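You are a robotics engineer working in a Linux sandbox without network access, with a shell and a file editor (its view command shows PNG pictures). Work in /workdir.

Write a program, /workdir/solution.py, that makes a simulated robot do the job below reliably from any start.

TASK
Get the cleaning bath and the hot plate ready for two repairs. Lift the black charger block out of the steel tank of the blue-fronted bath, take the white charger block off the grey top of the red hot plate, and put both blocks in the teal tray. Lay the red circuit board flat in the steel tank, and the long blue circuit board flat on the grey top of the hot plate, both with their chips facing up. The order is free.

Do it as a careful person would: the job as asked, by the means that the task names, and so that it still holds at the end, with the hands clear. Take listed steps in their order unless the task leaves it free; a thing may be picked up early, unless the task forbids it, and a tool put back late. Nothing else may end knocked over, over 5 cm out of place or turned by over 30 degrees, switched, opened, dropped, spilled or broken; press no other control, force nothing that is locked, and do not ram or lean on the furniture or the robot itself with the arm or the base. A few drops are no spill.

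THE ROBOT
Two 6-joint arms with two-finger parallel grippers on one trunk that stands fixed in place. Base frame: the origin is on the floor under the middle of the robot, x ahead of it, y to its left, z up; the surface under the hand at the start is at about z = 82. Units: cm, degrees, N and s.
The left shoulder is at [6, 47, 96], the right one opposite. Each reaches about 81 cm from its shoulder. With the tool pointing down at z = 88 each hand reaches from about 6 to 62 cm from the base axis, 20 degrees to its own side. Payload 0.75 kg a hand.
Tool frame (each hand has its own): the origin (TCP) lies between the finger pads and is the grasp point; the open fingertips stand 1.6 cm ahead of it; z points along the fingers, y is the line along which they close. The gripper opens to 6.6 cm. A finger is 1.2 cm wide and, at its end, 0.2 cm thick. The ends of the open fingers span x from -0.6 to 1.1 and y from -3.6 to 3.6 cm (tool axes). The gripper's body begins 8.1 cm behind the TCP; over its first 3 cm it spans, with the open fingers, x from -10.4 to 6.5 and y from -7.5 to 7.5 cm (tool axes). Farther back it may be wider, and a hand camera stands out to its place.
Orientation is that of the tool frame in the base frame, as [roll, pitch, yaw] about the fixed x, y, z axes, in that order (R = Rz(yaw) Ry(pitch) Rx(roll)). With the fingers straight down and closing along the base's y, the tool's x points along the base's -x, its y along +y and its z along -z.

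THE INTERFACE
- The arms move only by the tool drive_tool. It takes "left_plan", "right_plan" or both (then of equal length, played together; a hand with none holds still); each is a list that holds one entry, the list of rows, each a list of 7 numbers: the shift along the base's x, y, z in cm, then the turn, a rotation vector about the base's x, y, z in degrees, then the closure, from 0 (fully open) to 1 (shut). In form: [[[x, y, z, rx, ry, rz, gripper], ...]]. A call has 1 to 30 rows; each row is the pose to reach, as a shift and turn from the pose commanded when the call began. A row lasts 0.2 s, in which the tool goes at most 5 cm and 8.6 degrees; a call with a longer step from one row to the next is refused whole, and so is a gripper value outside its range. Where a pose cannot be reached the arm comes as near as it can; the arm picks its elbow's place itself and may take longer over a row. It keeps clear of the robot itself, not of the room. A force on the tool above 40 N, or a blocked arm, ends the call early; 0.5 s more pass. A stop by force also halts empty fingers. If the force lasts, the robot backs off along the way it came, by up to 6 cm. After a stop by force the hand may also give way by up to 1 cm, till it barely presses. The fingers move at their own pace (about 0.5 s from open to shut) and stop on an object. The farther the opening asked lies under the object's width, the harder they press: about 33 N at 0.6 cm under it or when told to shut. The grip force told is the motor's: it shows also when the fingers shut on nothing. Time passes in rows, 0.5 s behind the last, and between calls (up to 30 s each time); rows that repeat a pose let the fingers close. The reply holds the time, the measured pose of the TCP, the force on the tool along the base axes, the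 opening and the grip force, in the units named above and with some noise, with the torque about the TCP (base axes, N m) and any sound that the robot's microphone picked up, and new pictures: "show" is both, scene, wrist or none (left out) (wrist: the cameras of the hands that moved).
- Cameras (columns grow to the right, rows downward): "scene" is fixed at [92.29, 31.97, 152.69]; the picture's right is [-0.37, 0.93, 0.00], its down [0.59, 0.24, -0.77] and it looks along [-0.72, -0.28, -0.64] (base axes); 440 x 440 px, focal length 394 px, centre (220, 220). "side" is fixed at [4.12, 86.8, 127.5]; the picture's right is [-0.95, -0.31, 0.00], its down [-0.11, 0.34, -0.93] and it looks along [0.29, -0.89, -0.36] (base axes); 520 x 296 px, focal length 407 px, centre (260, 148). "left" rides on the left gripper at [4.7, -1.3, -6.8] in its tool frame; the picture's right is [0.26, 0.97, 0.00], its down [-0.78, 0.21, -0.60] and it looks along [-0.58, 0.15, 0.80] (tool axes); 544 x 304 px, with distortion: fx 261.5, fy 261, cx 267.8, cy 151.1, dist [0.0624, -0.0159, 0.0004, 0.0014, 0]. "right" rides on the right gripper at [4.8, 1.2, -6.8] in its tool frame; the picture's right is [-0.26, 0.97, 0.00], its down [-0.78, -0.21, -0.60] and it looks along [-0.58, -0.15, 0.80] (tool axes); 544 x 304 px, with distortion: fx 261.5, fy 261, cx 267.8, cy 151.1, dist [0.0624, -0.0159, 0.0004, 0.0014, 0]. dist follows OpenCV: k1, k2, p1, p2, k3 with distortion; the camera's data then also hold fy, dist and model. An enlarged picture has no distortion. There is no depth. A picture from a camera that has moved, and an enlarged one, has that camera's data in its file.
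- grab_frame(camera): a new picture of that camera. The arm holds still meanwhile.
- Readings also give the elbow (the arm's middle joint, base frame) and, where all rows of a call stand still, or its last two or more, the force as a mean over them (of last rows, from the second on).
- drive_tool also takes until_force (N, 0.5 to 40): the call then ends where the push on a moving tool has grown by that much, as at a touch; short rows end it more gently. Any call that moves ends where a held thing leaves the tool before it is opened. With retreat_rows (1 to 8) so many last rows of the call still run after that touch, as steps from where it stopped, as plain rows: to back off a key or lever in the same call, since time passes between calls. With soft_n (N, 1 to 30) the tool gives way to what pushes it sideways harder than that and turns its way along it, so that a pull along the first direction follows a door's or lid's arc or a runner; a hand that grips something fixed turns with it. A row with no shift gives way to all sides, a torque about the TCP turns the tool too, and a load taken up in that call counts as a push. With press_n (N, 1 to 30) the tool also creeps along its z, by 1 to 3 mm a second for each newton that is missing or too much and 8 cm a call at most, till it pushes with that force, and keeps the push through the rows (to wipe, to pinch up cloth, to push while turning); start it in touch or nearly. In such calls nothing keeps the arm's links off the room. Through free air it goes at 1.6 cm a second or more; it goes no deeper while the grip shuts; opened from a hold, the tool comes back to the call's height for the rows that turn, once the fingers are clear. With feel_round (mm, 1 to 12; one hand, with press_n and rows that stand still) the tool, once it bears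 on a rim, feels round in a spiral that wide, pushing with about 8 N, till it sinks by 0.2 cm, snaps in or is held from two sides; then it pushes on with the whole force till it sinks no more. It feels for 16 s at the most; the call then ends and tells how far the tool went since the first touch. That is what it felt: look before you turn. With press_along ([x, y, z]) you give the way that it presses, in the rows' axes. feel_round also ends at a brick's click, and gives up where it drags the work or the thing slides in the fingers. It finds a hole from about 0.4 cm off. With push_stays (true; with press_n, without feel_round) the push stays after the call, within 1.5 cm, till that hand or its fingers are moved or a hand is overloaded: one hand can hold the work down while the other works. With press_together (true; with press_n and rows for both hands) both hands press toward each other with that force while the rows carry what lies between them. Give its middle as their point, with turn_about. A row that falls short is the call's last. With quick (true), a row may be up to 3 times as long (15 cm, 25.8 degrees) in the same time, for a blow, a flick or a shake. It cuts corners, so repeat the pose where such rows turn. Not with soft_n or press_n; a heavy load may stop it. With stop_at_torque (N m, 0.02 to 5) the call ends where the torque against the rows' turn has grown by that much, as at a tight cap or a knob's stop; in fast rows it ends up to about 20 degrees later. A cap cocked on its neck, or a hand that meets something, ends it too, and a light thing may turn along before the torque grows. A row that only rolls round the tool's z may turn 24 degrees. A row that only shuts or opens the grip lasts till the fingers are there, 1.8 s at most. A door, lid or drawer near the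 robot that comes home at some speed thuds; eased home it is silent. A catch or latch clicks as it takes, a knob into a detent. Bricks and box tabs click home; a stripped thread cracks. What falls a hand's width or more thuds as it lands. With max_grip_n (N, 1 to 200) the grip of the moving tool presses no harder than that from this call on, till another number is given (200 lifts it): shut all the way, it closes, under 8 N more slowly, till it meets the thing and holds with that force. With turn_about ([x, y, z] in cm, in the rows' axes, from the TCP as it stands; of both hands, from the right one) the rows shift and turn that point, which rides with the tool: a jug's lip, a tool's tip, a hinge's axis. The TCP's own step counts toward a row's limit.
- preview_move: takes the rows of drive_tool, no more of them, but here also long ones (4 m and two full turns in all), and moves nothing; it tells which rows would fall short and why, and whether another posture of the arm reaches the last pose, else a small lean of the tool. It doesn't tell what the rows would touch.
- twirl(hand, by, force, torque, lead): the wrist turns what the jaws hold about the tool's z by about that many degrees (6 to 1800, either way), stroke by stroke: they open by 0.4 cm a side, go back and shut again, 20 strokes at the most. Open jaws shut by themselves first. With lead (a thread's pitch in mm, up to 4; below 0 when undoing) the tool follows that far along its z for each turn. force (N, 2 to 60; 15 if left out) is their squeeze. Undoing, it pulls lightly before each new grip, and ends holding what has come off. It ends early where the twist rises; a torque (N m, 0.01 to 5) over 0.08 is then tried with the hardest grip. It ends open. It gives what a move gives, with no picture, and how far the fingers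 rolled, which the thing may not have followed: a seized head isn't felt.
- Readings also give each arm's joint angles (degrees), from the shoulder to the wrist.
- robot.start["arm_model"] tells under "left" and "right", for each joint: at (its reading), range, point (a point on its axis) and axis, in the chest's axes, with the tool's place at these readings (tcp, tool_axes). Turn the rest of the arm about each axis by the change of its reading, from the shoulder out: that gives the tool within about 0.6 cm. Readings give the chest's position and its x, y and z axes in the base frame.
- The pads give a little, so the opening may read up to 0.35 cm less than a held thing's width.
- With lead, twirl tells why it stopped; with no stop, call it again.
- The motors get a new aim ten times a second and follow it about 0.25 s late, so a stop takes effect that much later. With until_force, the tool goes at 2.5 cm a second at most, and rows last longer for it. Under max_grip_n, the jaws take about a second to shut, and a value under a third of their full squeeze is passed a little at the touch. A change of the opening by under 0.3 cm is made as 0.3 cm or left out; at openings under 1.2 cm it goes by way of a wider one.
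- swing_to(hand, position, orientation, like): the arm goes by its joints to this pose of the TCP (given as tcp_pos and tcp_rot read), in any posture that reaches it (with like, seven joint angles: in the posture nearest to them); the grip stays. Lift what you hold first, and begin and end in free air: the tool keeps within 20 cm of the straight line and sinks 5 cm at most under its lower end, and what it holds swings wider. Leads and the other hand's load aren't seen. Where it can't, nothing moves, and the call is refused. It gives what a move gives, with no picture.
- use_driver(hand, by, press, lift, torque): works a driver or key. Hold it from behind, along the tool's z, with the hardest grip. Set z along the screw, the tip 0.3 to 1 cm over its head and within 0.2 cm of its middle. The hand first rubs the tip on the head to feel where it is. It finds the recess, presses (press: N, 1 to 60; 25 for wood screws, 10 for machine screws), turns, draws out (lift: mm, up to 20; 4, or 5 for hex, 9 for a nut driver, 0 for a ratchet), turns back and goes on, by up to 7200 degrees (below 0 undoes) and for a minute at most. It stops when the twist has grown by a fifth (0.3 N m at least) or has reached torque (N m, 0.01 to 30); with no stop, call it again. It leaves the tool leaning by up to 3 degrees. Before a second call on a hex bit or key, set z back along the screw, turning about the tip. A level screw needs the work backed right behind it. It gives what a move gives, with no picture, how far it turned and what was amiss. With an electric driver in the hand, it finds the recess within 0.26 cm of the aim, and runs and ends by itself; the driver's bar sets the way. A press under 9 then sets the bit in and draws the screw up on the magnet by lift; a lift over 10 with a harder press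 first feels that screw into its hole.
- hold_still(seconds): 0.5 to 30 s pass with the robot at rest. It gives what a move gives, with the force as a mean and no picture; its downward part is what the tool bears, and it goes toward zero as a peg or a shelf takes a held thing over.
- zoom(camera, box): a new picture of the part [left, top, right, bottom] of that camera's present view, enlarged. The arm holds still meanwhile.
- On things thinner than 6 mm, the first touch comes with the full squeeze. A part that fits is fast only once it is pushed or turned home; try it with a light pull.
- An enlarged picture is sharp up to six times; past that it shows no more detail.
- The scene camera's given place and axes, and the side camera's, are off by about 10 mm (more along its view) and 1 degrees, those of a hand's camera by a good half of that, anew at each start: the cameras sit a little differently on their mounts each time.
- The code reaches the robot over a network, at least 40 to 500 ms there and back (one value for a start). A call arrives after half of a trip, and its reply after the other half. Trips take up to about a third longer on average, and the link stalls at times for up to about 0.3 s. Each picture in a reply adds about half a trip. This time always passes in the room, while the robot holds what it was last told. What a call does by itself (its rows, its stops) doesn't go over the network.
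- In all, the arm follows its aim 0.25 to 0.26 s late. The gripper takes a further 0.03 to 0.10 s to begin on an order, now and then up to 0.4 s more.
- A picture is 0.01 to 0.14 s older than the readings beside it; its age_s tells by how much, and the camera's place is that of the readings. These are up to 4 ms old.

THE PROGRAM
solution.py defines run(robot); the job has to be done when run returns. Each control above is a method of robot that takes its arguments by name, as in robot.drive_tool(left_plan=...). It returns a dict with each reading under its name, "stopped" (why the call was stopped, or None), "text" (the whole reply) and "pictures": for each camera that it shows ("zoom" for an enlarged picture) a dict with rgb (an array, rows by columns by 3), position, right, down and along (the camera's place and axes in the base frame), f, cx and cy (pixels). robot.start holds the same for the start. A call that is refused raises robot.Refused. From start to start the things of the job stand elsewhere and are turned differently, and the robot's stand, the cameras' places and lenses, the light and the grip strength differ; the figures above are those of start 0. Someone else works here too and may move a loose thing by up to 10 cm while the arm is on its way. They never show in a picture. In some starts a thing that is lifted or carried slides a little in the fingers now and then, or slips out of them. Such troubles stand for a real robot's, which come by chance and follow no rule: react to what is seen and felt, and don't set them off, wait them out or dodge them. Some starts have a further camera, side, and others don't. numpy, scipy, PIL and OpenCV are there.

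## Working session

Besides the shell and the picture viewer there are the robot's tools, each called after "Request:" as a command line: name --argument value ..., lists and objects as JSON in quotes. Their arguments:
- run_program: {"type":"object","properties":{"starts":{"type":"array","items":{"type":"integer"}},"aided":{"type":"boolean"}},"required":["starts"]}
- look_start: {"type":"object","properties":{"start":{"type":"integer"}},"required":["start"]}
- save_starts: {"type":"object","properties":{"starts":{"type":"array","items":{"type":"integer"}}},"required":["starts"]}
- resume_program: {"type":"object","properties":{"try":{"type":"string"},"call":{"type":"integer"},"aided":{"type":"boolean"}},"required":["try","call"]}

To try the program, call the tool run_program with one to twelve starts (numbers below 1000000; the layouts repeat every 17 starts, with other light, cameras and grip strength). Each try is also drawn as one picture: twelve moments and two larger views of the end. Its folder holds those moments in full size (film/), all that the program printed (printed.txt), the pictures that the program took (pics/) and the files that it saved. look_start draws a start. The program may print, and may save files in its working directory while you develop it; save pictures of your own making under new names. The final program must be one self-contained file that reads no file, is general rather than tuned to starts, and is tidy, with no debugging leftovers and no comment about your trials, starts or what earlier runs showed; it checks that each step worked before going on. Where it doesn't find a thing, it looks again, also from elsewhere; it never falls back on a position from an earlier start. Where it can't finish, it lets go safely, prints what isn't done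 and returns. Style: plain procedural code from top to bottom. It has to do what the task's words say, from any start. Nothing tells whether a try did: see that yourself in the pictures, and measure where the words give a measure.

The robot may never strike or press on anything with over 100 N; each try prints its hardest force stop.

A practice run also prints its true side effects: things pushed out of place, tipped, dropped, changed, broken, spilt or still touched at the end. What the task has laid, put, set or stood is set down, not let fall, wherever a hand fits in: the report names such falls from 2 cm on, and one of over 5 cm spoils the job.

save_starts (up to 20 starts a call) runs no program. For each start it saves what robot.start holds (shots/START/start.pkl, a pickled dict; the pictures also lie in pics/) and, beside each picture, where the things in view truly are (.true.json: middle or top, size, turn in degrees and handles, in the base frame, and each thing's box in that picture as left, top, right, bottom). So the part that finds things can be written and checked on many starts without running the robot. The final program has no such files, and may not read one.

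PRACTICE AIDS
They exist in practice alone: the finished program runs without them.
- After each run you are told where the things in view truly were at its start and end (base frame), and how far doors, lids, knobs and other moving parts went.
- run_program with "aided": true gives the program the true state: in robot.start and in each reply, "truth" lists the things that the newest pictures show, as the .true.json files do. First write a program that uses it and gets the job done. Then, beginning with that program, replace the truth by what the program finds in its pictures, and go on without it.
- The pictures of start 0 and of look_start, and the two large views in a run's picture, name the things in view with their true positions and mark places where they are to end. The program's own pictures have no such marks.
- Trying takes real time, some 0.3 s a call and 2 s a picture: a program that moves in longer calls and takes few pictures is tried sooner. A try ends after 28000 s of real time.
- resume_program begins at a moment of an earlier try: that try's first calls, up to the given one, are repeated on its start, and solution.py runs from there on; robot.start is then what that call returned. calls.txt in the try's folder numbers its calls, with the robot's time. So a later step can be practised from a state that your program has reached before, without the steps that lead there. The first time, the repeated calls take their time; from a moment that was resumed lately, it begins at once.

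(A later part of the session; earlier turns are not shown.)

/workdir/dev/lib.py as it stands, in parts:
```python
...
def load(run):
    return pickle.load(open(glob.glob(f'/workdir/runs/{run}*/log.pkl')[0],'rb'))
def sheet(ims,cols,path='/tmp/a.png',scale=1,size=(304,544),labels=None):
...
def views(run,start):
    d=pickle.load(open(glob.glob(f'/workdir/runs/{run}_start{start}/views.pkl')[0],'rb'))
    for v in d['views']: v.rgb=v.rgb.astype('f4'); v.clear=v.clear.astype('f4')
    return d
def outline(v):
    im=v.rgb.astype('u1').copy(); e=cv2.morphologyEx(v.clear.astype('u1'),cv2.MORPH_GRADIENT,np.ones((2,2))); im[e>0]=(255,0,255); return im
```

View /tmp/a.png

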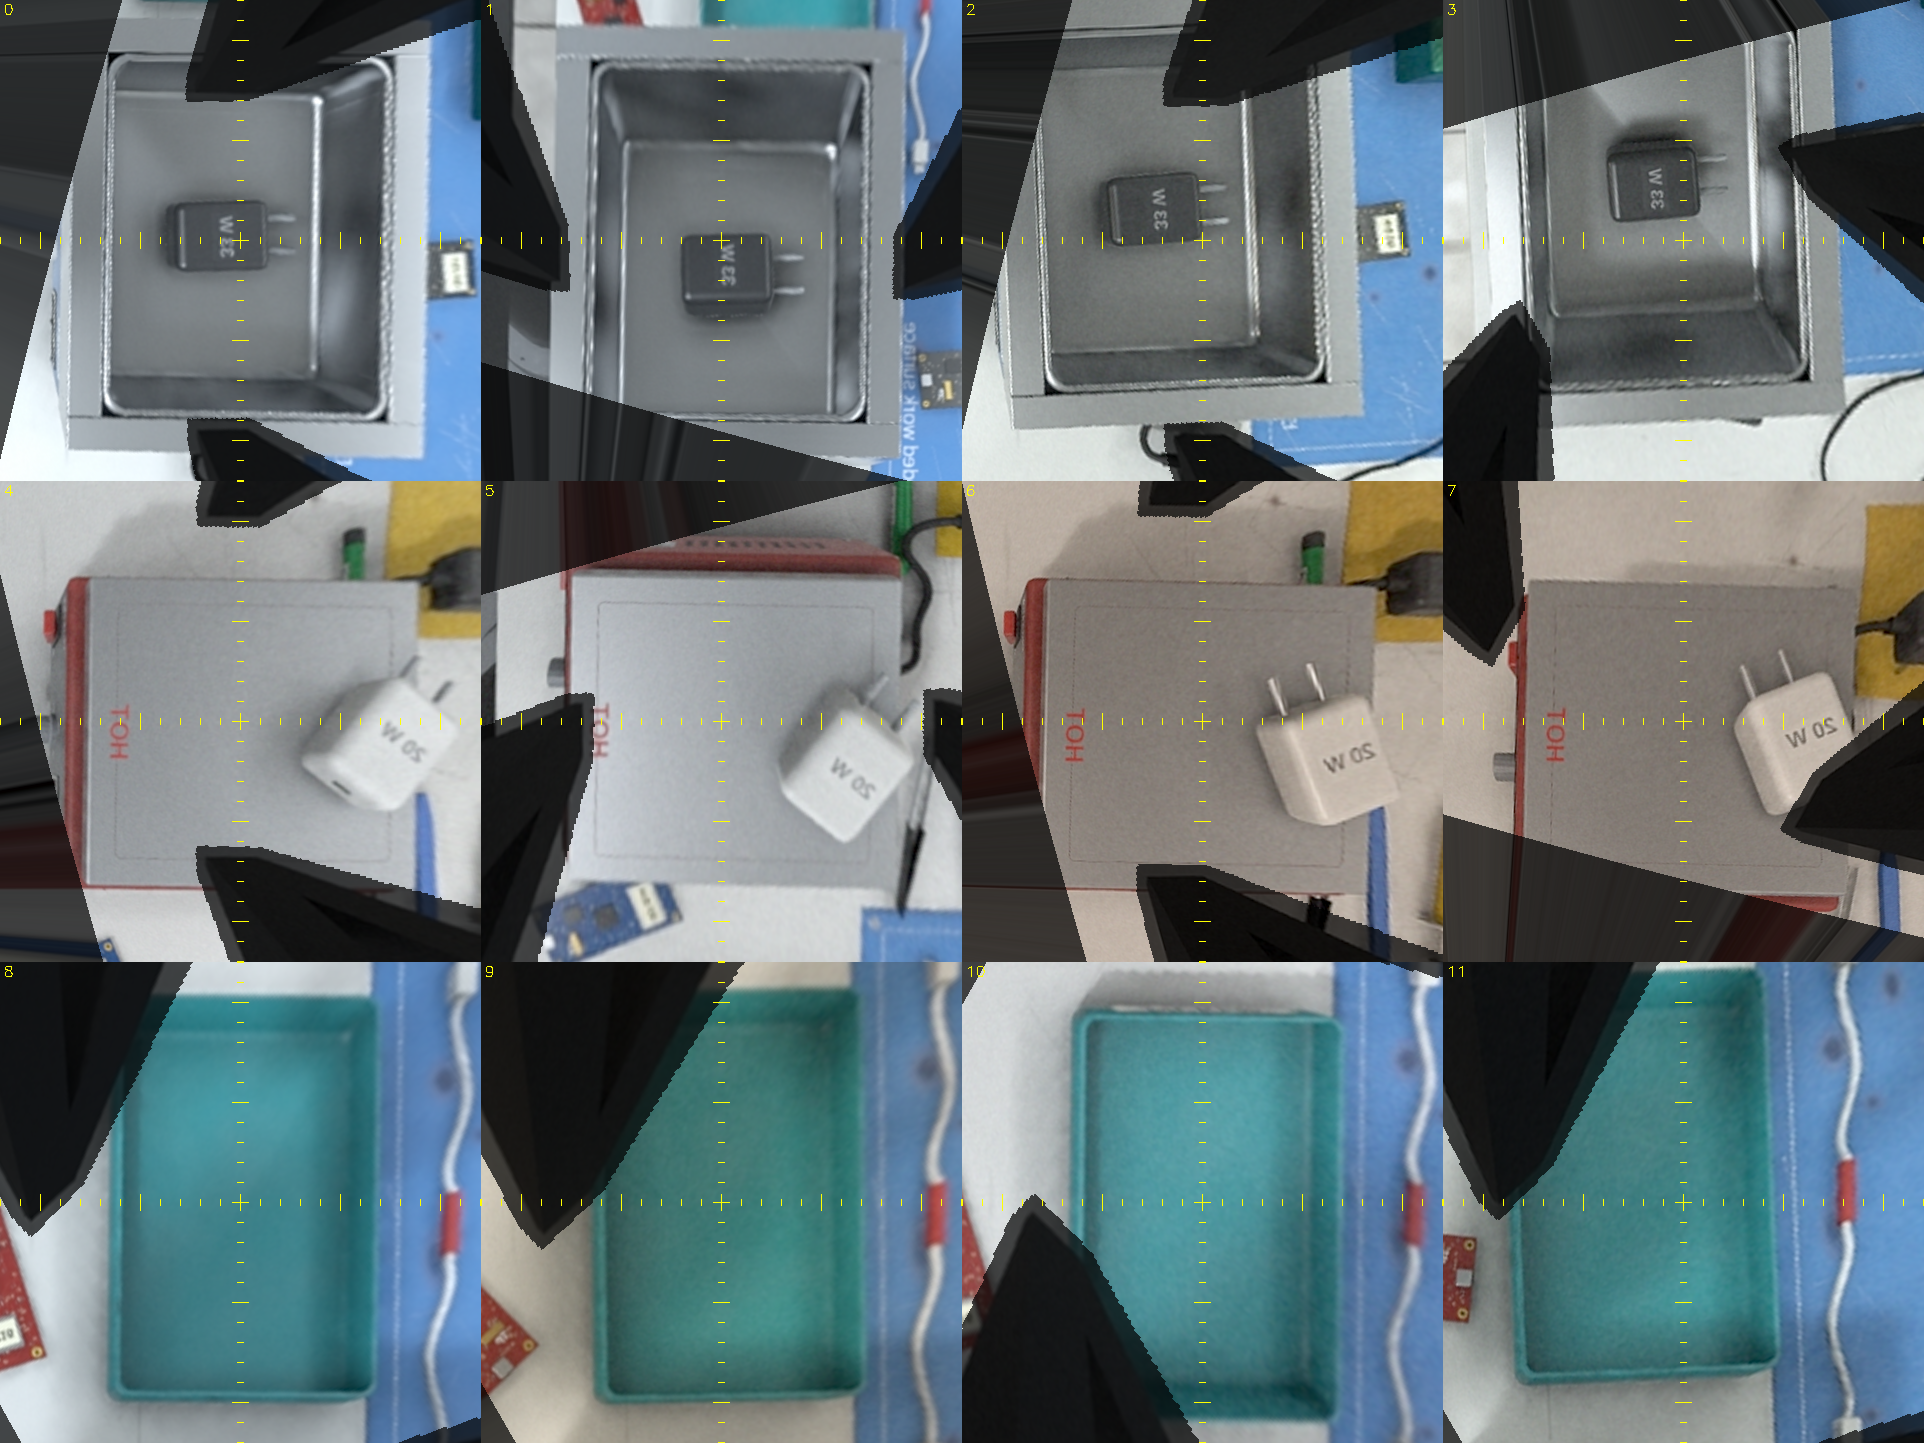

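```bash
cd /workdir && ls && ls src dev runs && cat src/a_geom.py src/b_arm.py
```

```text
dev
pics
runs
shots
solution.py
src
start0
dev:
base.py
dbg.py
e1.py
e2.py
e3.py
e4.py
e5.py
e6.py
fingerfit.py
lib.py

runs:
002_start0
003_start2
004_start2
005_start2
006_start2
007_start0
007_start12
007_start15
007_start4
007_start7
007_start9

src:
a_geom.py
b_arm.py
c_board.py
"""Clear the cleaning bath and the hot plate, and lay a circuit board in each.

All lengths are in cm and all angles in degrees, in the robot's base frame.  A pose is a pair (place, axes).
The pose of a hand is that of the point between its two fingertip edges.
"""
from types import SimpleNamespace

import cv2
import numpy as np
from scipy.ndimage import map_coordinates
from scipy.optimize import least_squares
from scipy.spatial.transform import Rotation

BENCH = 82.0
UP = np.array([0.0, 0.0, 1.0])
TIP = np.array([0.3, 0.0, 1.6])                 # the middle of the fingertip edges in the tool frame
OPEN = 6.6
FINGERS_DOWN = np.diag([-1.0, 1.0, -1.0])

BOARD = np.array([9.6, 4.6, 0.16])              # the bare board; its label lies towards +x
BOARD_RINGS = np.array([[-4.43, -1.86, 0.16], [4.43, -1.86, 0.16], [4.43, 1.86, 0.16], [-4.43, 1.86, 0.16]])


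class Trouble(Exception):
    """A step did not work."""


# ---------------------------------------------------------------- geometry

def turn(vector):
    return Rotation.from_rotvec(vector, degrees=True).as_matrix()


def turn_vector(matrix):
    return Rotation.from_matrix(matrix).as_rotvec(degrees=True)


def spin(yaw):
    return turn([0.0, 0.0, yaw])


def wrap(angle, period=360.0):
    return (angle + period / 2) % period - period / 2


def unit(vector):
    return vector / np.linalg.norm(vector, axis=-1, keepdims=True)


def heading(axes):
    """The yaw of a thing or a hand, told by its y axis."""
    return np.degrees(np.arctan2(-axes[0, 1], axes[1, 1]))


def hand_axes(yaw, lean=0.0):
    """Fingers down with the camera looking along yaw; a lean swings the fingertips that way."""
    return spin(yaw) @ turn([0.0, -lean, 0.0]) @ FINGERS_DOWN


def placed(pose, points):
    return pose[0] + np.asarray(points, float) @ pose[1].T


def local(pose, points):
    return (np.asarray(points, float) - pose[0]) @ pose[1]


def joined(outer, inner):
    return placed(outer, inner[0]), outer[1] @ inner[1]


def relative(outer, pose):
    return local(outer, pose[0]), outer[1].T @ pose[1]


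def nudged(pose, change):
    """The pose shifted by change[:3] and turned about its own place by change[3:]."""
    return pose[0] + change[:3], turn(change[3:]) @ pose[1]


def difference(pose, other):
    return np.r_[pose[0] - other[0], turn_vector(pose[1] @ other[1].T)]


def raised(pose, height):
    return pose[0] + height * UP, pose[1]


# ---------------------------------------------------------------- cameras

def make_view(picture):
    axes = np.array([picture["right"], picture["down"], picture["along"]], float).T
    return SimpleNamespace(
        rgb=np.asarray(picture["rgb"], np.float32),
        pose=(np.array(picture["position"], float), Rotation.from_matrix(axes).as_matrix()),
        focal=np.array([picture["f"], picture.get("fy", picture["f"])], float),
        centre=np.array([picture["cx"], picture["cy"]], float) - 0.5,
        dist=np.array(picture.get("dist", np.zeros(5)), float),
        clear=np.ones(picture["rgb"].shape[:2], np.float32))


def project(view, points, pose=None):
    """The pixels of points; those behind the camera land far outside the picture."""
    seen = local(pose or view.pose, points)
    x, y = (np.clip(seen[..., i] / np.maximum(seen[..., 2], 0.01), -1.7, 1.7) for i in (0, 1))
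    k1, k2, p1, p2 = view.dist[:4]
    r2 = np.minimum(x * x + y * y, 2.5)
    radial = 1 + k1 * r2 + k2 * r2 * r2
    bent = np.stack([x * radial + 2 * p1 * x * y + p2 * (r2 + 2 * x * x),
                     y * radial + p1 * (r2 + 2 * y * y) + 2 * p2 * x * y], -1)
    return np.where(seen[..., 2:] > 0.5, bent * view.focal + view.centre, -999.0)


def sample(image, pixels):
    return map_coordinates(image, [pixels[..., 1], pixels[..., 0]], order=1)


def grid(size, scale):
    """Points of a plane, scale to the cm, around its middle."""
    counts = [2 * int(round(side * scale / 2)) + 1 for side in size]
    x, y = np.meshgrid(*[(np.arange(n) - n // 2) / scale for n in counts])
    return np.stack([x, y, np.zeros_like(x)], -1)


def top_view(view, points):
    """The colours that the camera sees at a grid of points, and where it sees them at all."""
    pixels = project(view, points).astype(np.float32)
    return (cv2.remap(view.rgb, pixels, None, cv2.INTER_CUBIC, borderMode=cv2.BORDER_REPLICATE),
            cv2.remap(view.clear, pixels, None, cv2.INTER_LINEAR) > 0.99)


# ---------------------------------------------------------------- the arms

def make_hand(robot, name):
    model = robot.start["arm_model"][name]
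    points = np.array(model["point"])
    hand = SimpleNamespace(
        robot=robot, name=name, side=1 if name == "left" else -1, reply=robot.start, opening=OPEN,
        shoulder=points[1] + robot.start["chest position"],
        links=[np.linalg.norm(a - b) for a, b in ((points[3], points[1]), (points[5], points[3]))],
        length=np.linalg.norm(points[5] - model["tcp"]) + TIP[2],
        flaws=np.zeros(13), sightings=[], open_pictures=[])
    hand.aim = read_pose(hand)
    hand.given_mount = relative(hand.aim, make_view(robot.start["pictures"][name]).pose)
    hand.mount = hand.given_mount
    return hand


def read_pose(hand):
    axes = Rotation.from_euler("xyz", hand.reply[hand.name + "_tcp_rot"], degrees=True).as_matrix()
    return hand.reply[hand.name + "_tcp_pos"] + axes @ TIP, axes


def gap(hand):
    return hand.reply[hand.name + "_finger_gap"]


def arm_shape(hand, pose):
    """Elbow, wrist, and the bearing of the wrist from the shoulder, for a pose of the hand."""
    wrist = pose[0] - hand.length * pose[1][:, 2]
    out = wrist - hand.shoulder
    span, (upper, fore) = np.linalg.norm(out), hand.links
    rise = np.arcsin(out[2] / span) + np.arccos(np.clip((span ** 2 + upper ** 2 - fore ** 2) / (2 * span * upper), -1, 1))
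    elbow = hand.shoulder + upper * (np.cos(rise) * unit(out * [1, 1, 0]) + np.sin(rise) * UP)
    return elbow, wrist, np.degrees(np.arctan2(out[1], out[0]))


def wrist_roll(hand, pose):
    return wrap(heading(pose[1]) - arm_shape(hand, pose)[2])


def in_reach(hand, pose, spare=2.5):
    elbow, wrist, _ = arm_shape(hand, pose)
    bend = np.degrees(np.arccos(unit(wrist - elbow) @ pose[1][:, 2]))
    return (22 < np.linalg.norm(wrist - hand.shoulder) < sum(hand.links) - spare and 25 < bend < 118
            and abs(wrist_roll(hand, pose)) < 155)


def flaw_effects(hand, pose):
    """How each flaw (six joint offsets, the tool's shift and turn, the stand's height) moves the hand."""
    elbow, wrist, bearing = arm_shape(hand, pose)
    across, forearm, tool = spin(bearing)[:, 1], unit(wrist - elbow), pose[1][:, 2]
    axes = np.array([UP, across, across, forearm, unit(np.cross(forearm, tool)), tool])
    points = np.array([hand.shoulder, hand.shoulder, elbow, wrist, wrist, wrist])
    effects = np.zeros((6, 13))
    effects[:3, :6], effects[3:, :6] = np.radians(np.cross(axes, pose[0] - points)).T, axes.T
    effects[:3, 6:9], effects[3:, 9:12], effects[2, 12] = pose[1], pose[1], 1.0
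    return effects


def corrected(hand, pose):
    return nudged(pose, flaw_effects(hand, pose) @ hand.flaws)


def uncorrected(hand, pose):
    guess = nudged(pose, -flaw_effects(hand, pose) @ hand.flaws)
    return nudged(pose, -flaw_effects(hand, guess) @ hand.flaws)


def hand_pose(hand):
    return corrected(hand, read_pose(hand))


def drive(hand, poses):
    """Command the poses, one a row, in the frame of the readings."""
    closure = float(np.clip(1 - hand.opening / OPEN, 0, 1))
    for first in range(0, len(poses), 20):
        part = poses[first:first + 20]
        tcp = placed(hand.aim, -TIP)
        rows = [[*map(float, placed(pose, -TIP) - tcp), *map(float, turn_vector(pose[1] @ hand.aim[1].T)), closure]
                for pose in part]
        hand.reply = hand.robot.drive_tool(**{hand.name + "_plan": [rows]})
        hand.aim = part[-1]
        if hand.reply["stopped"]:
            hand.aim = read_pose(hand)
            raise Trouble(f"the {hand.name} hand was stopped: {hand.reply['stopped']}")


def way(hand, start, end, step):
    """Poses along a straight line; the hand turns the way round that its wrist allows."""
    yaws = [wrist_roll(hand, pose) + arm_shape(hand, pose)[2] for pose in (start, end)]
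    twist = yaws[1] - yaws[0]
    rest = turn_vector(spin(-twist) @ end[1] @ start[1].T)
    count = int(max(np.linalg.norm(end[0] - start[0]) / step, (abs(twist) + np.linalg.norm(rest)) / 7)) + 1
    return [(start[0] + part * (end[0] - start[0]), spin(part * twist) @ turn(part * rest) @ start[1])
            for part in np.arange(1, count + 1) / count]


def move(hand, pose, step=2.5, rest=1):
    poses = way(hand, hand.aim, uncorrected(hand, pose), step)
    drive(hand, poses + poses[-1:] * rest)


def set_opening(hand, opening):
    hand.opening = opening
    drive(hand, [hand.aim] * 4)


def steer(hand, start, end, step=0.5):
    """Go on from start to end, making up for how far the soft joints have left the hand off start."""
    lag = difference(start, hand_pose(hand))
    poses = way(hand, hand.aim, nudged(hand.aim, difference(end, start) + lag), step)
    drive(hand, poses + poses[-1:])


# ---------------------------------------------------------------- the hand cameras

def finger_edges(opening):
    """The three straight edges that outline each fingertip, as (start, end) in the hand's frame."""
    edges = []
    for side in (-1, 1):
        near, far = (np.array([x, side * (opening / 2 - 0.012), 0.0]) for x in (0.49, -0.49))
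        back = near + [0.0, side * 0.22, 0.0]
        own = [(far + [-0.877, side * 0.245, -2.5], far), (far, near), (back, back + [0.52, side * 1.08, -2.5])]
        edges += own if side < 0 else [edge[::-1] for edge in own]
    return np.array(edges)


def edge_points(view, edges, count, pose=None):
    """Points along edges, with their pixels and the edges' normals in the picture."""
    run = edges[:, 1:] - edges[:, :1]
    points = (edges[:, :1] + np.linspace(0.08, 0.92, count)[:, None] * run).reshape(-1, 3)
    pixels = project(view, points, pose)
    along = project(view, points + 0.01 * np.repeat(run[:, 0], count, 0), pose) - pixels
    return points, pixels, unit(np.c_[-along[:, 1], along[:, 0]] + 1e-9)


def find_mount(hand, view):
    """Find how the camera sits on the hand from the outline of the open fingers."""
    bright = cv2.GaussianBlur(np.max(hand.open_pictures, axis=0), (0, 0), 0.8)
    points, _, normals = edge_points(view, finger_edges(OPEN), 12, hand.given_mount)
    steps = np.arange(-2.0, 2.01, 0.1)
    shifts = np.stack(np.meshgrid(steps, steps, steps[::3]), -1).reshape(-1, 1, 3)
    pixels = project(view, points - shifts, hand.given_mount)
    outside, inside = (sample(bright, pixels + side * 2.5 * normals) + 20 for side in (1, -1))
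    contrast = np.minimum(np.log(outside / inside), 0.6).mean(1)
    change = np.r_[shifts[contrast.argmax(), 0], 0.0, 0.0, 0.0]
    for width in (4, 3, 2):
        offsets = np.arange(-width, width + 0.01, 0.1)
        pixels = project(view, points, nudged(hand.given_mount, change))
        across = pixels[:, None] + offsets[:, None] * normals[:, None]
        slope = np.gradient(map_coordinates(bright, [across[..., 1], across[..., 0]], order=3), axis=1)
        found, sharp = pixels + offsets[slope.argmax(1), None] * normals, slope.max(1) > 0.4

        def misses(change):
            off = project(view, points, nudged(hand.given_mount, change)) - found
            return np.r_[(off * normals).sum(1)[sharp], 0.8 * change[3:]]

        fit = least_squares(misses, change, loss="cauchy", f_scale=0.4)
        change = fit.x
    hand.mount = nudged(hand.given_mount, change)
    return np.sum(abs(fit.fun[:-3]) < 0.7) / len(points)


def finger_mask(hand, view, opening):
    """1 where the fingers leave the picture free."""
    clear = np.ones(view.rgb.shape[:2], np.uint8)
    for side in (-1, 1):
        inner = opening / 2 - 0.1
        corners = [[x, side * (inner + y), -height] for height, xs, ys in
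                   ((-0.1, (-0.6, 0.6), (0.0, 0.45)), (5.0, (-2.4, 1.7), (0.3, 2.7))) for x in xs for y in ys]
        seen = local(hand.mount, corners)
        pixels = seen[:, :2] / seen[:, 2:] * view.focal + view.centre
        cv2.fillConvexPoly(clear, cv2.convexHull(np.vstack([pixels, project(view, corners, hand.mount)[:4]]).astype(np.int32)), 0)
        rows, columns = clear.shape
        cv2.fillConvexPoly(clear, cv2.convexHull(np.vstack([pixels[4:], [[columns * (side > 0), rows]]]).astype(np.int32)), 0)
    return clear.astype(np.float32)


def look(hand):
    """A picture of the hand's camera, with the camera's place put right."""
    view = make_view(hand.robot.grab_frame(camera=hand.name)["pictures"][hand.name])
    view.reading = joined(view.pose, relative(hand.given_mount, (np.zeros(3), np.eye(3))))
    view.opening = gap(hand)
    if view.opening > OPEN - 0.05:
        hand.open_pictures.append(view.rgb.max(2))
    return put_right(hand, view)


def put_right(hand, view):
    view.pose = joined(corrected(hand, view.reading), hand.mount)
    view.clear = finger_mask(hand, view, view.opening)
    return view
```

```bash
cd /workdir && cat src/c_board.py dev/dbg.py dev/e6.py dev/lib.py; cat dev/e5.py
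```

```text
# ---------------------------------------------------------------- finding the boards

def board_pattern(points, colour):
    """The look of a board at points of its own frame, and where the pattern counts."""
    x, y = points[..., 0], points[..., 1]
    pattern = np.full(x.shape + (3,), 170.0, np.float32)
    for (cx, cy), (dx, dy), paint in (((0, 0), BOARD[:2] / 2, colour), ((0, 0), (0.75, 0.75), (40, 40, 40)),
                                      ((-2.05, 1.0), (0.65, 0.55), (40, 40, 40)), ((-4.4, 0), (0.4, 0.45), (120, 120, 120)),
                                      ((3.0, -0.2), (0.85, 1.5), (180, 175, 140))):
        pattern[(abs(x - cx) < dx) & (abs(y - cy) < dy)] = paint
    return pattern, (abs(x) < BOARD[0] / 2 + 0.5) & (abs(y) < BOARD[1] / 2 + 0.5)


def find_rings(view, pose, leeway):
    """The pixels of a board's four gold rings near where the pose has them, and how well each matches."""
    scale = 30
    radius = np.linalg.norm(grid((0.75, 0.75), scale), axis=-1)
    ring = cv2.GaussianBlur(((radius > 0.12) & (radius < 0.26)).astype(np.float32), (0, 0), 1.5)
    patch = grid([2 * leeway + 0.8] * 2, scale)
    pixels, scores = [], []
    for centre in BOARD_RINGS:
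        rgb, clear = top_view(view, placed(pose, patch + centre))
        gold = np.minimum(rgb[..., 0], rgb[..., 1]) - 0.6 * rgb[..., 2]
        strength, likeness = (cv2.matchTemplate(gold, ring, way) for way in (cv2.TM_CCOEFF, cv2.TM_CCOEFF_NORMED))
        likeness *= cv2.matchTemplate(1 - clear.astype(np.float32), (radius < 0.3).astype(np.float32), cv2.TM_CCORR) < 0.5
        merit = (strength * likeness.clip(0) ** 2)[1:-1, 1:-1]
        row, column = np.add(np.unravel_index(merit.argmax(), merit.shape), 1)
        fine = [np.clip(0.5 * (a - c) / min(a - 2 * b + c, -1e-6), -1, 1) for a, b, c in
                (strength[row, column - 1:column + 2], strength[row - 1:row + 2, column])]
        offset = (np.add([column, row], fine) - len(strength) // 2) / scale
        pixels.append(project(view, placed(pose, centre + [*offset, 0.0])))
        scores.append(likeness[row, column])
    return np.array(pixels), np.array(scores)


def fit_board(view, pose):
    """The full pose of a board from its four rings, or None if they do not bear it out."""
    for leeway in (0.7, 0.25):
        pixels, scores = find_rings(view, pose, leeway)
        if scores.min() < 0.4:
            return None
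        start = pose
        fit = least_squares(lambda change: np.r_[(project(view, placed(nudged(start, change), BOARD_RINGS)) - pixels).ravel(),
                                                 0.01 * change[3:5]], np.zeros(6))
        pose = nudged(start, fit.x)
    return pose if abs(fit.fun[:8]).max() < 0.35 else None


def calibrate(hand):
    """Work out the arm's flaws from its sightings of a board that lies level on the bench."""
    spread = np.r_[[2.5] * 6, [0.4] * 3, [0.7] * 3, 0.3]
    noise = np.array([0.2, 0.2, 0.15, 0.5, 0.5, 0.3])
    readings, boards = zip(*hand.sightings)
    effects = [flaw_effects(hand, reading) for reading in readings]
    last = joined(corrected(hand, readings[-1]), boards[-1])

    def misses(values):
        board = np.r_[values[13:15], BENCH], spin(values[15])
        truths = [joined(board, relative(seen, (np.zeros(3), np.eye(3)))) for seen in boards]
        return np.concatenate([(difference(truth, reading) - effect @ values[:13]) / noise
                               for truth, reading, effect in zip(truths, readings, effects)] + [values[:13] / spread])

    fit = least_squares(misses, np.r_[hand.flaws, last[0][:2], heading(last[1])], loss="soft_l1", f_scale=2.0)
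    hand.flaws = fit.x[:13]
    return fit.fun[:-13].reshape(-1, 6) * noise


import pickle
np.set_printoptions(precision=2, suppress=True, linewidth=200)
LOG = []
class Spy:
    def __init__(s, r):
        s.r, s.start, s.Refused = r, r.start, r.Refused; LOG.append(('start', r.start)); s.truth = r.start.get('truth')
    def __getattr__(s, n):
        def f(**kw):
            r = getattr(s.r, n)(**kw); LOG.append((n, r))
            if r.get('truth'): s.truth = r['truth']
            return r
        return f
def save(): pickle.dump(LOG, open('log.pkl', 'wb'))
def tell(hand, tag, target=None):
    r = hand.reply; p = hand_pose(hand); n = hand.name
    print(tag.ljust(7), r['clock'], p[0], difference(p, target) if target else '', 'F', r[n + '_force'], r[n + '_ft_torque'], 'gap', gap(hand), r[n + '_finger_force'])
def rough_board(view,pose,col):
    pts=placed(pose,grid((24,19),6)); rgb,clear=top_view(view,pts+[0,0,.16])
    pat,m=board_pattern(grid((10.6,5.6),6),col)
    k=cv2.matchTemplate(rgb,pat,cv2.TM_CCOEFF_NORMED); i,j=np.unravel_index(k.argmax(),k.shape)
    return pts[i+pat.shape[0]//2,j+pat.shape[1]//2],pose[1]
def viewpose(c,yaw,h,back): return np.array(c,float)-spin(yaw)@[back,0,0]+h*UP,hand_axes(yaw)
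V=[]
def run(robot):
    robot=Spy(robot)
    try: go(robot)
    finally:
        for v in V: v.rgb=v.rgb.astype('u1'); v.clear=v.clear.astype('u1')
        pickle.dump(dict(views=V,start=robot.start),open('views.pkl','wb'))
def go(robot):
    H={n:make_hand(robot,n) for n in('left','right')}
    T=robot.start['truth']
    bs=sorted([t for t in T if t['name']=='logic board' and t['centre'][0]<50],key=lambda t:t['centre'][1])
    get=lambda n:np.array([t.get('centre',t.get('top')) for t in T if t['name']==n][0])
    park=lambda h:move(h,(np.array([22,36*h.side,110.]),hand_axes(0)))
    for h in H.values(): move(h,(np.r_[hand_pose(h)[0][:2],108],hand_axes(0))); park(h)
    for n,b,col in(('left',bs[-1],(120,28,28)),('right',bs[0],(20,50,110))):
        h=H[n]; B=(np.r_[b['centre'][:2],BENCH],spin(b['yaw']+90)); s=h.side
        views=[]
        def see(p,tag):
            if not in_reach(h,p): print('out of reach',tag,p[0])
            move(h,raised(p,1.5)); move(h,p,1); v=look(h); v.tag=tag; v.hand=n; v.truth=robot.truth; views.append(v); V.append(v)
        for x,y,z,yaw in((22,36,112,0),(22,22,112,0),(20,8,106,0),(34,20,106,-80)): see((np.array([x,y*s,z*1.]),hand_axes(yaw*s)),'survey')
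        for y,ht,back in((-110,18,7),(-40,18,7),(30,18,7)): see(viewpose(B[0],y*s,ht,back),'cal')
        print('mount',find_mount(h,views[0]),difference(h.mount,h.given_mount))
        for v in views[2:]:
            put_right(h,v); f=fit_board(v,rough_board(v,B,col))
            if f: h.sightings.append((v.reading,relative(corrected(h,v.reading),f)))
        print(len(h.sightings),abs(calibrate(h)).max(0),h.flaws)
        for v in views: put_right(h,v)
        move(h,raised(hand_pose(h),7))
        c=get('job tray'); c[2]=84.5
        see(viewpose(c+[0,3*s,0],-45*s,20,13),'tray')
        c=get('ultrasonic bath tank' if s>0 else 'preheater plate')+[0,0,5.3*(s>0)]
        for y,ht,back in((0,14,8),(-90,14,8),(60,12,7),(0,6,4),(-90,6,4)): see(viewpose(c,y*s,ht,back),'bath' if s>0 else 'plate')
        move(h,raised(hand_pose(h),8)); park(h)
import pickle, cv2, numpy as np, glob
from scipy.spatial.transform import Rotation as Rot
def load(run):
    return pickle.load(open(glob.glob(f'/workdir/runs/{run}*/log.pkl')[0],'rb'))
def sheet(ims,cols,path='/tmp/a.png',scale=1,size=(304,544),labels=None):
    out=[]
    for i,im in enumerate(ims):
        im=np.ascontiguousarray(im)
        if im.ndim==2: im=np.dstack([im]*3)
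        c=np.zeros((*size,3),np.uint8); h,w=min(size[0],im.shape[0]),min(size[1],im.shape[1]); c[:h,:w]=im[:h,:w]
        if scale!=1: c=cv2.resize(c,None,fx=scale,fy=scale,interpolation=cv2.INTER_AREA if scale<1 else cv2.INTER_CUBIC)
        cv2.putText(c,str(labels[i] if labels else i),(3,14),0,0.5,(255,255,0),1); out.append(c)
    while len(out)%cols: out.append(out[0]*0)
    cv2.imwrite(path,np.vstack([np.hstack(out[i:i+cols]) for i in range(0,len(out),cols)])[...,::-1])
def cam(p):
    K=np.array([[p['f'],0,p['cx']],[0,p.get('fy',p['f']),p['cy']],[0,0,1.]])
    return K,np.array(p.get('dist',np.zeros(5)),float),np.array(p['position'],float),np.array([p['right'],p['down'],p['along']],float).T
def project(c,X):
    K,D,t,R=c; X=np.asarray(X,float); q=(X.reshape(-1,3)-t)@R
    x=q[:,0]/q[:,2]; y=q[:,1]/q[:,2]; r2=x*x+y*y; k=1+D[0]*r2+D[1]*r2*r2
    xd=x*k+2*D[2]*x*y+D[3]*(r2+2*x*x); yd=y*k+D[2]*(r2+2*y*y)+2*D[3]*x*y
    return np.stack([K[0,0]*xd+K[0,2]-0.5,K[1,1]*yd+K[1,2]-0.5],-1).reshape(*X.shape[:-1],2)
def rays(c,uv):
    K,D,t,R=c; n=cv2.undistortPoints(np.asarray(uv,float).reshape(-1,1,2)+0.5,K,D).reshape(-1,2)
    return np.c_[n,np.ones(len(n))]@R.T
def onplane(c,uv,z):
    d=rays(c,uv); return c[2]+d*((z-c[2][2])/d[:,2])[:,None]
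def ortho(im,c,ctr,yaw,w,h,s):
    a=(np.arange(int(w*s))-(int(w*s)-1)/2)/s; b=(np.arange(int(h*s))-(int(h*s)-1)/2)/s
    A,B=np.meshgrid(a,b); cs,sn=np.cos(np.radians(yaw)),np.sin(np.radians(yaw))
    X=np.stack([ctr[0]+A*cs-B*sn,ctr[1]+A*sn+B*cs,A*0+ctr[2]],-1)
    uv=project(c,X).astype('f4')
    return cv2.remap(im,uv[...,0],uv[...,1],cv2.INTER_CUBIC),X
HOLES=np.array([[-4.43,-1.86,0],[4.43,-1.86,0],[4.43,1.86,0],[-4.43,1.86,0]])
def rings(im,c,ctr,yaw,search):
    s=30; out=[]; sc=[]
    r=np.hypot(*np.meshgrid(np.arange(-11,12),np.arange(-11,12)))/s
    tpl=cv2.GaussianBlur(((r<0.26)&(r>0.12)).astype('f4'),(0,0),1.5)
    Rz=Rot.from_euler('z',yaw,degrees=True).as_matrix()
    for hpos in HOLES@Rz.T+ctr:
        w,X=ortho(im,c,hpos,yaw,2*search+0.8,2*search+0.8,s); w=w.astype('f4')
        g=np.minimum(w[...,0],w[...,1])-0.6*w[...,2]
        m=cv2.matchTemplate(g,tpl,cv2.TM_CCOEFF); n=cv2.matchTemplate(g,tpl,cv2.TM_CCOEFF_NORMED)
        i,j=np.unravel_index((m[1:-1,1:-1]*n[1:-1,1:-1].clip(0)).argmax(),(m.shape[0]-2,m.shape[1]-2)); i+=1;j+=1
        di=0.5*(m[i-1,j]-m[i+1,j])/(m[i-1,j]-2*m[i,j]+m[i+1,j]-1e-9); dj=0.5*(m[i,j-1]-m[i,j+1])/(m[i,j-1]-2*m[i,j]+m[i,j+1]-1e-9)
        P=X[i+11,j+11]+np.clip(dj,-1,1)*(X[0,1]-X[0,0])+np.clip(di,-1,1)*(X[1,0]-X[0,0])
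        out.append(project(c,P)); sc.append(n[i,j])
    return np.array(out),np.array(sc)
def pnp(c,X,uv):
    from scipy.optimize import least_squares
    K,D,t,R=c
    mk=lambda v:(K,D,t+v[:3],Rot.from_rotvec(v[3:]).as_matrix()@R)
    r=least_squares(lambda v:(project(mk(v),X)-uv).ravel(),np.zeros(6))
    return mk(r.x),np.sqrt((r.fun**2).mean())
def board_cam(p,ctr,yaw,col):
    c=cam(p); im=p['rgb']; ctr=np.array([ctr[0],ctr[1],82.16]); yaw+=90
    w,X=ortho(im,c,ctr,yaw,18,13,10); w=w.astype(float)
    m=((w[...,0]>1.4*w[...,1]+3) if col=='red' else (w[...,2]>1.25*w[...,1]+3)&(w[...,2]>w[...,0]*1.4)).astype('f4')
    k=cv2.matchTemplate(m,np.pad(np.ones((46,96),'f4'),4),cv2.TM_CCOEFF); i,j=np.unravel_index(k.argmax(),k.shape)
    c2=X[i+27,j+52]
    uv,sc=rings(im,c,c2,yaw,0.8)
    W=HOLES@Rot.from_euler('z',yaw,degrees=True).as_matrix().T+ctr
    c1,e=pnp(c,W,uv)
    uv,sc=rings(im,c1,ctr,yaw,0.2); c1,e=pnp(c1,W,uv)
    return c,c1,e,sc.min()
def views(run,start):
    d=pickle.load(open(glob.glob(f'/workdir/runs/{run}_start{start}/views.pkl')[0],'rb'))
    for v in d['views']: v.rgb=v.rgb.astype('f4'); v.clear=v.clear.astype('f4')
    return d
def outline(v):
    im=v.rgb.astype('u1').copy(); e=cv2.morphologyEx(v.clear.astype('u1'),cv2.MORPH_GRADIENT,np.ones((2,2))); im[e>0]=(255,0,255); return im
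def rough_board(view,pose,col):
    pts=placed(pose,grid((20,15),6)); rgb,clear=top_view(view,pts+[0,0,.16])
    pat,m=board_pattern(grid((10.6,5.6),6),col)
    k=cv2.matchTemplate(rgb,pat,cv2.TM_CCOEFF_NORMED); i,j=np.unravel_index(k.argmax(),k.shape)
    return pts[i+pat.shape[0]//2,j+pat.shape[1]//2],pose[1]
def viewpose(c,yaw,h,back): return np.array(c)-spin(yaw)@[back,0,0]+h*UP,hand_axes(yaw)
def run(robot):
    robot=Spy(robot)
    try: go(robot)
    finally: save()
def go(robot):
    H={n:make_hand(robot,n) for n in('left','right')}
    T=robot.start['truth']
    bs=sorted([t for t in T if t['name']=='logic board' and t['centre'][0]<50],key=lambda t:t['centre'][1])
    park=lambda h:move(h,(np.array([25,40*h.side,110.]),hand_axes(0)))
    for h in H.values(): move(h,raised(hand_pose(h),5)); park(h)
    for n,b,col in(('left',bs[-1],(120,28,28)),('right',bs[0],(20,50,110))):
        h=H[n]; B=(np.r_[b['centre'][:2],BENCH],spin(b['yaw']+90))
        yaw=min([b['yaw']+90,b['yaw']-90],key=lambda y:abs(wrist_roll(h,(B[0],hand_axes(y)))))
        views=[]
        for y,ht,back in((yaw+70,18,7),(yaw-70,18,7),(yaw,18,8),(yaw,12,4)):
            move(h,viewpose(B[0],y,ht+2,back)); move(h,viewpose(B[0],y,ht,back),1); views.append(look(h))
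        print('mount',find_mount(h,views[0]),difference(h.mount,h.given_mount))
        for v in views:
            put_right(h,v); f=fit_board(v,rough_board(v,B,col))
            if f: h.sightings.append((v.reading,relative(corrected(h,v.reading),f)))
        print(calibrate(h),h.flaws)
        B=joined(corrected(h,h.sightings[-1][0]),h.sightings[-1][1]); print('board',B[0],turn_vector(B[1]))
        flip=spin(wrap(yaw-heading(B[1]))//1>90 and 180 or (180 if abs(wrap(yaw-heading(B[1])))>90 else 0))
        for roll,press in((0,0.3),(0,0.7),(1.5,0.4),(-1.5,0.4),(3,0.4)):
            G=lambda back,ht:joined(B,(flip@[-back,0,0]+ht*UP,flip@turn([roll,0,0])@FINGERS_DOWN))
            move(h,G(3,10)); move(h,G(3,6),1); at=G(3,6)
            for back,ht in((3,4),(2.5,2.5)):
                steer(h,at,G(back,ht)); at=G(back,ht); tell(h,'steer',at)
                v=look(h); f=fit_board(v,rough_board(v,B,col))
                print('  seen',difference(f,B) if f else None)
                if f: B=f
            for back,ht in((0,1.5),(0,0.7)):
                steer(h,at,G(back,ht)); at=G(back,ht); tell(h,'steer',at)
            steer(h,at,G(0,-press),0.2); tell(h,'down',G(0,0))
            set_opening(h,3.6); tell(h,'shut',G(0,0)); look(h)
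            move(h,G(0,4),0.6); tell(h,'up'); look(h); print('ROLL',roll,press,gap(h),[ (t['centre'],t['tilt']) for t in robot.truth if t['name']=='logic board'])
            move(h,G(0,-0.7),0.4); tell(h,'put',G(0,0)); set_opening(h,OPEN)
        move(h,G(0,20)); park(h)
```

View /workdir/start0/pics/000_scene.png

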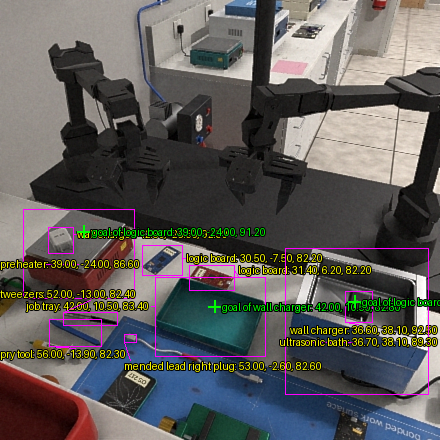

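```bash
cd /workdir && cat > /tmp/mk.py <<'E'
import sys; sys.path.insert(0,'dev')
from lib import *
d=views('007',15)
sheet([outline(v) for v in d['views'][:13]],3,'/tmp/a.png',0.9)
sheet([outline(v) for v in d['views'][13:]],3,'/tmp/b.png',0.9)
E
python3 /tmp/mk.py; python3 -c "
import json
for t in json.load(open('shots/15/pics/'+sorted(__import__('os').listdir('shots/15/pics'))[-1] if 0 else __import__('glob').glob('shots/15/pics/*scene.true.json')[0])): print(t)
"; nproc
```

```text
time_s
things
2
```

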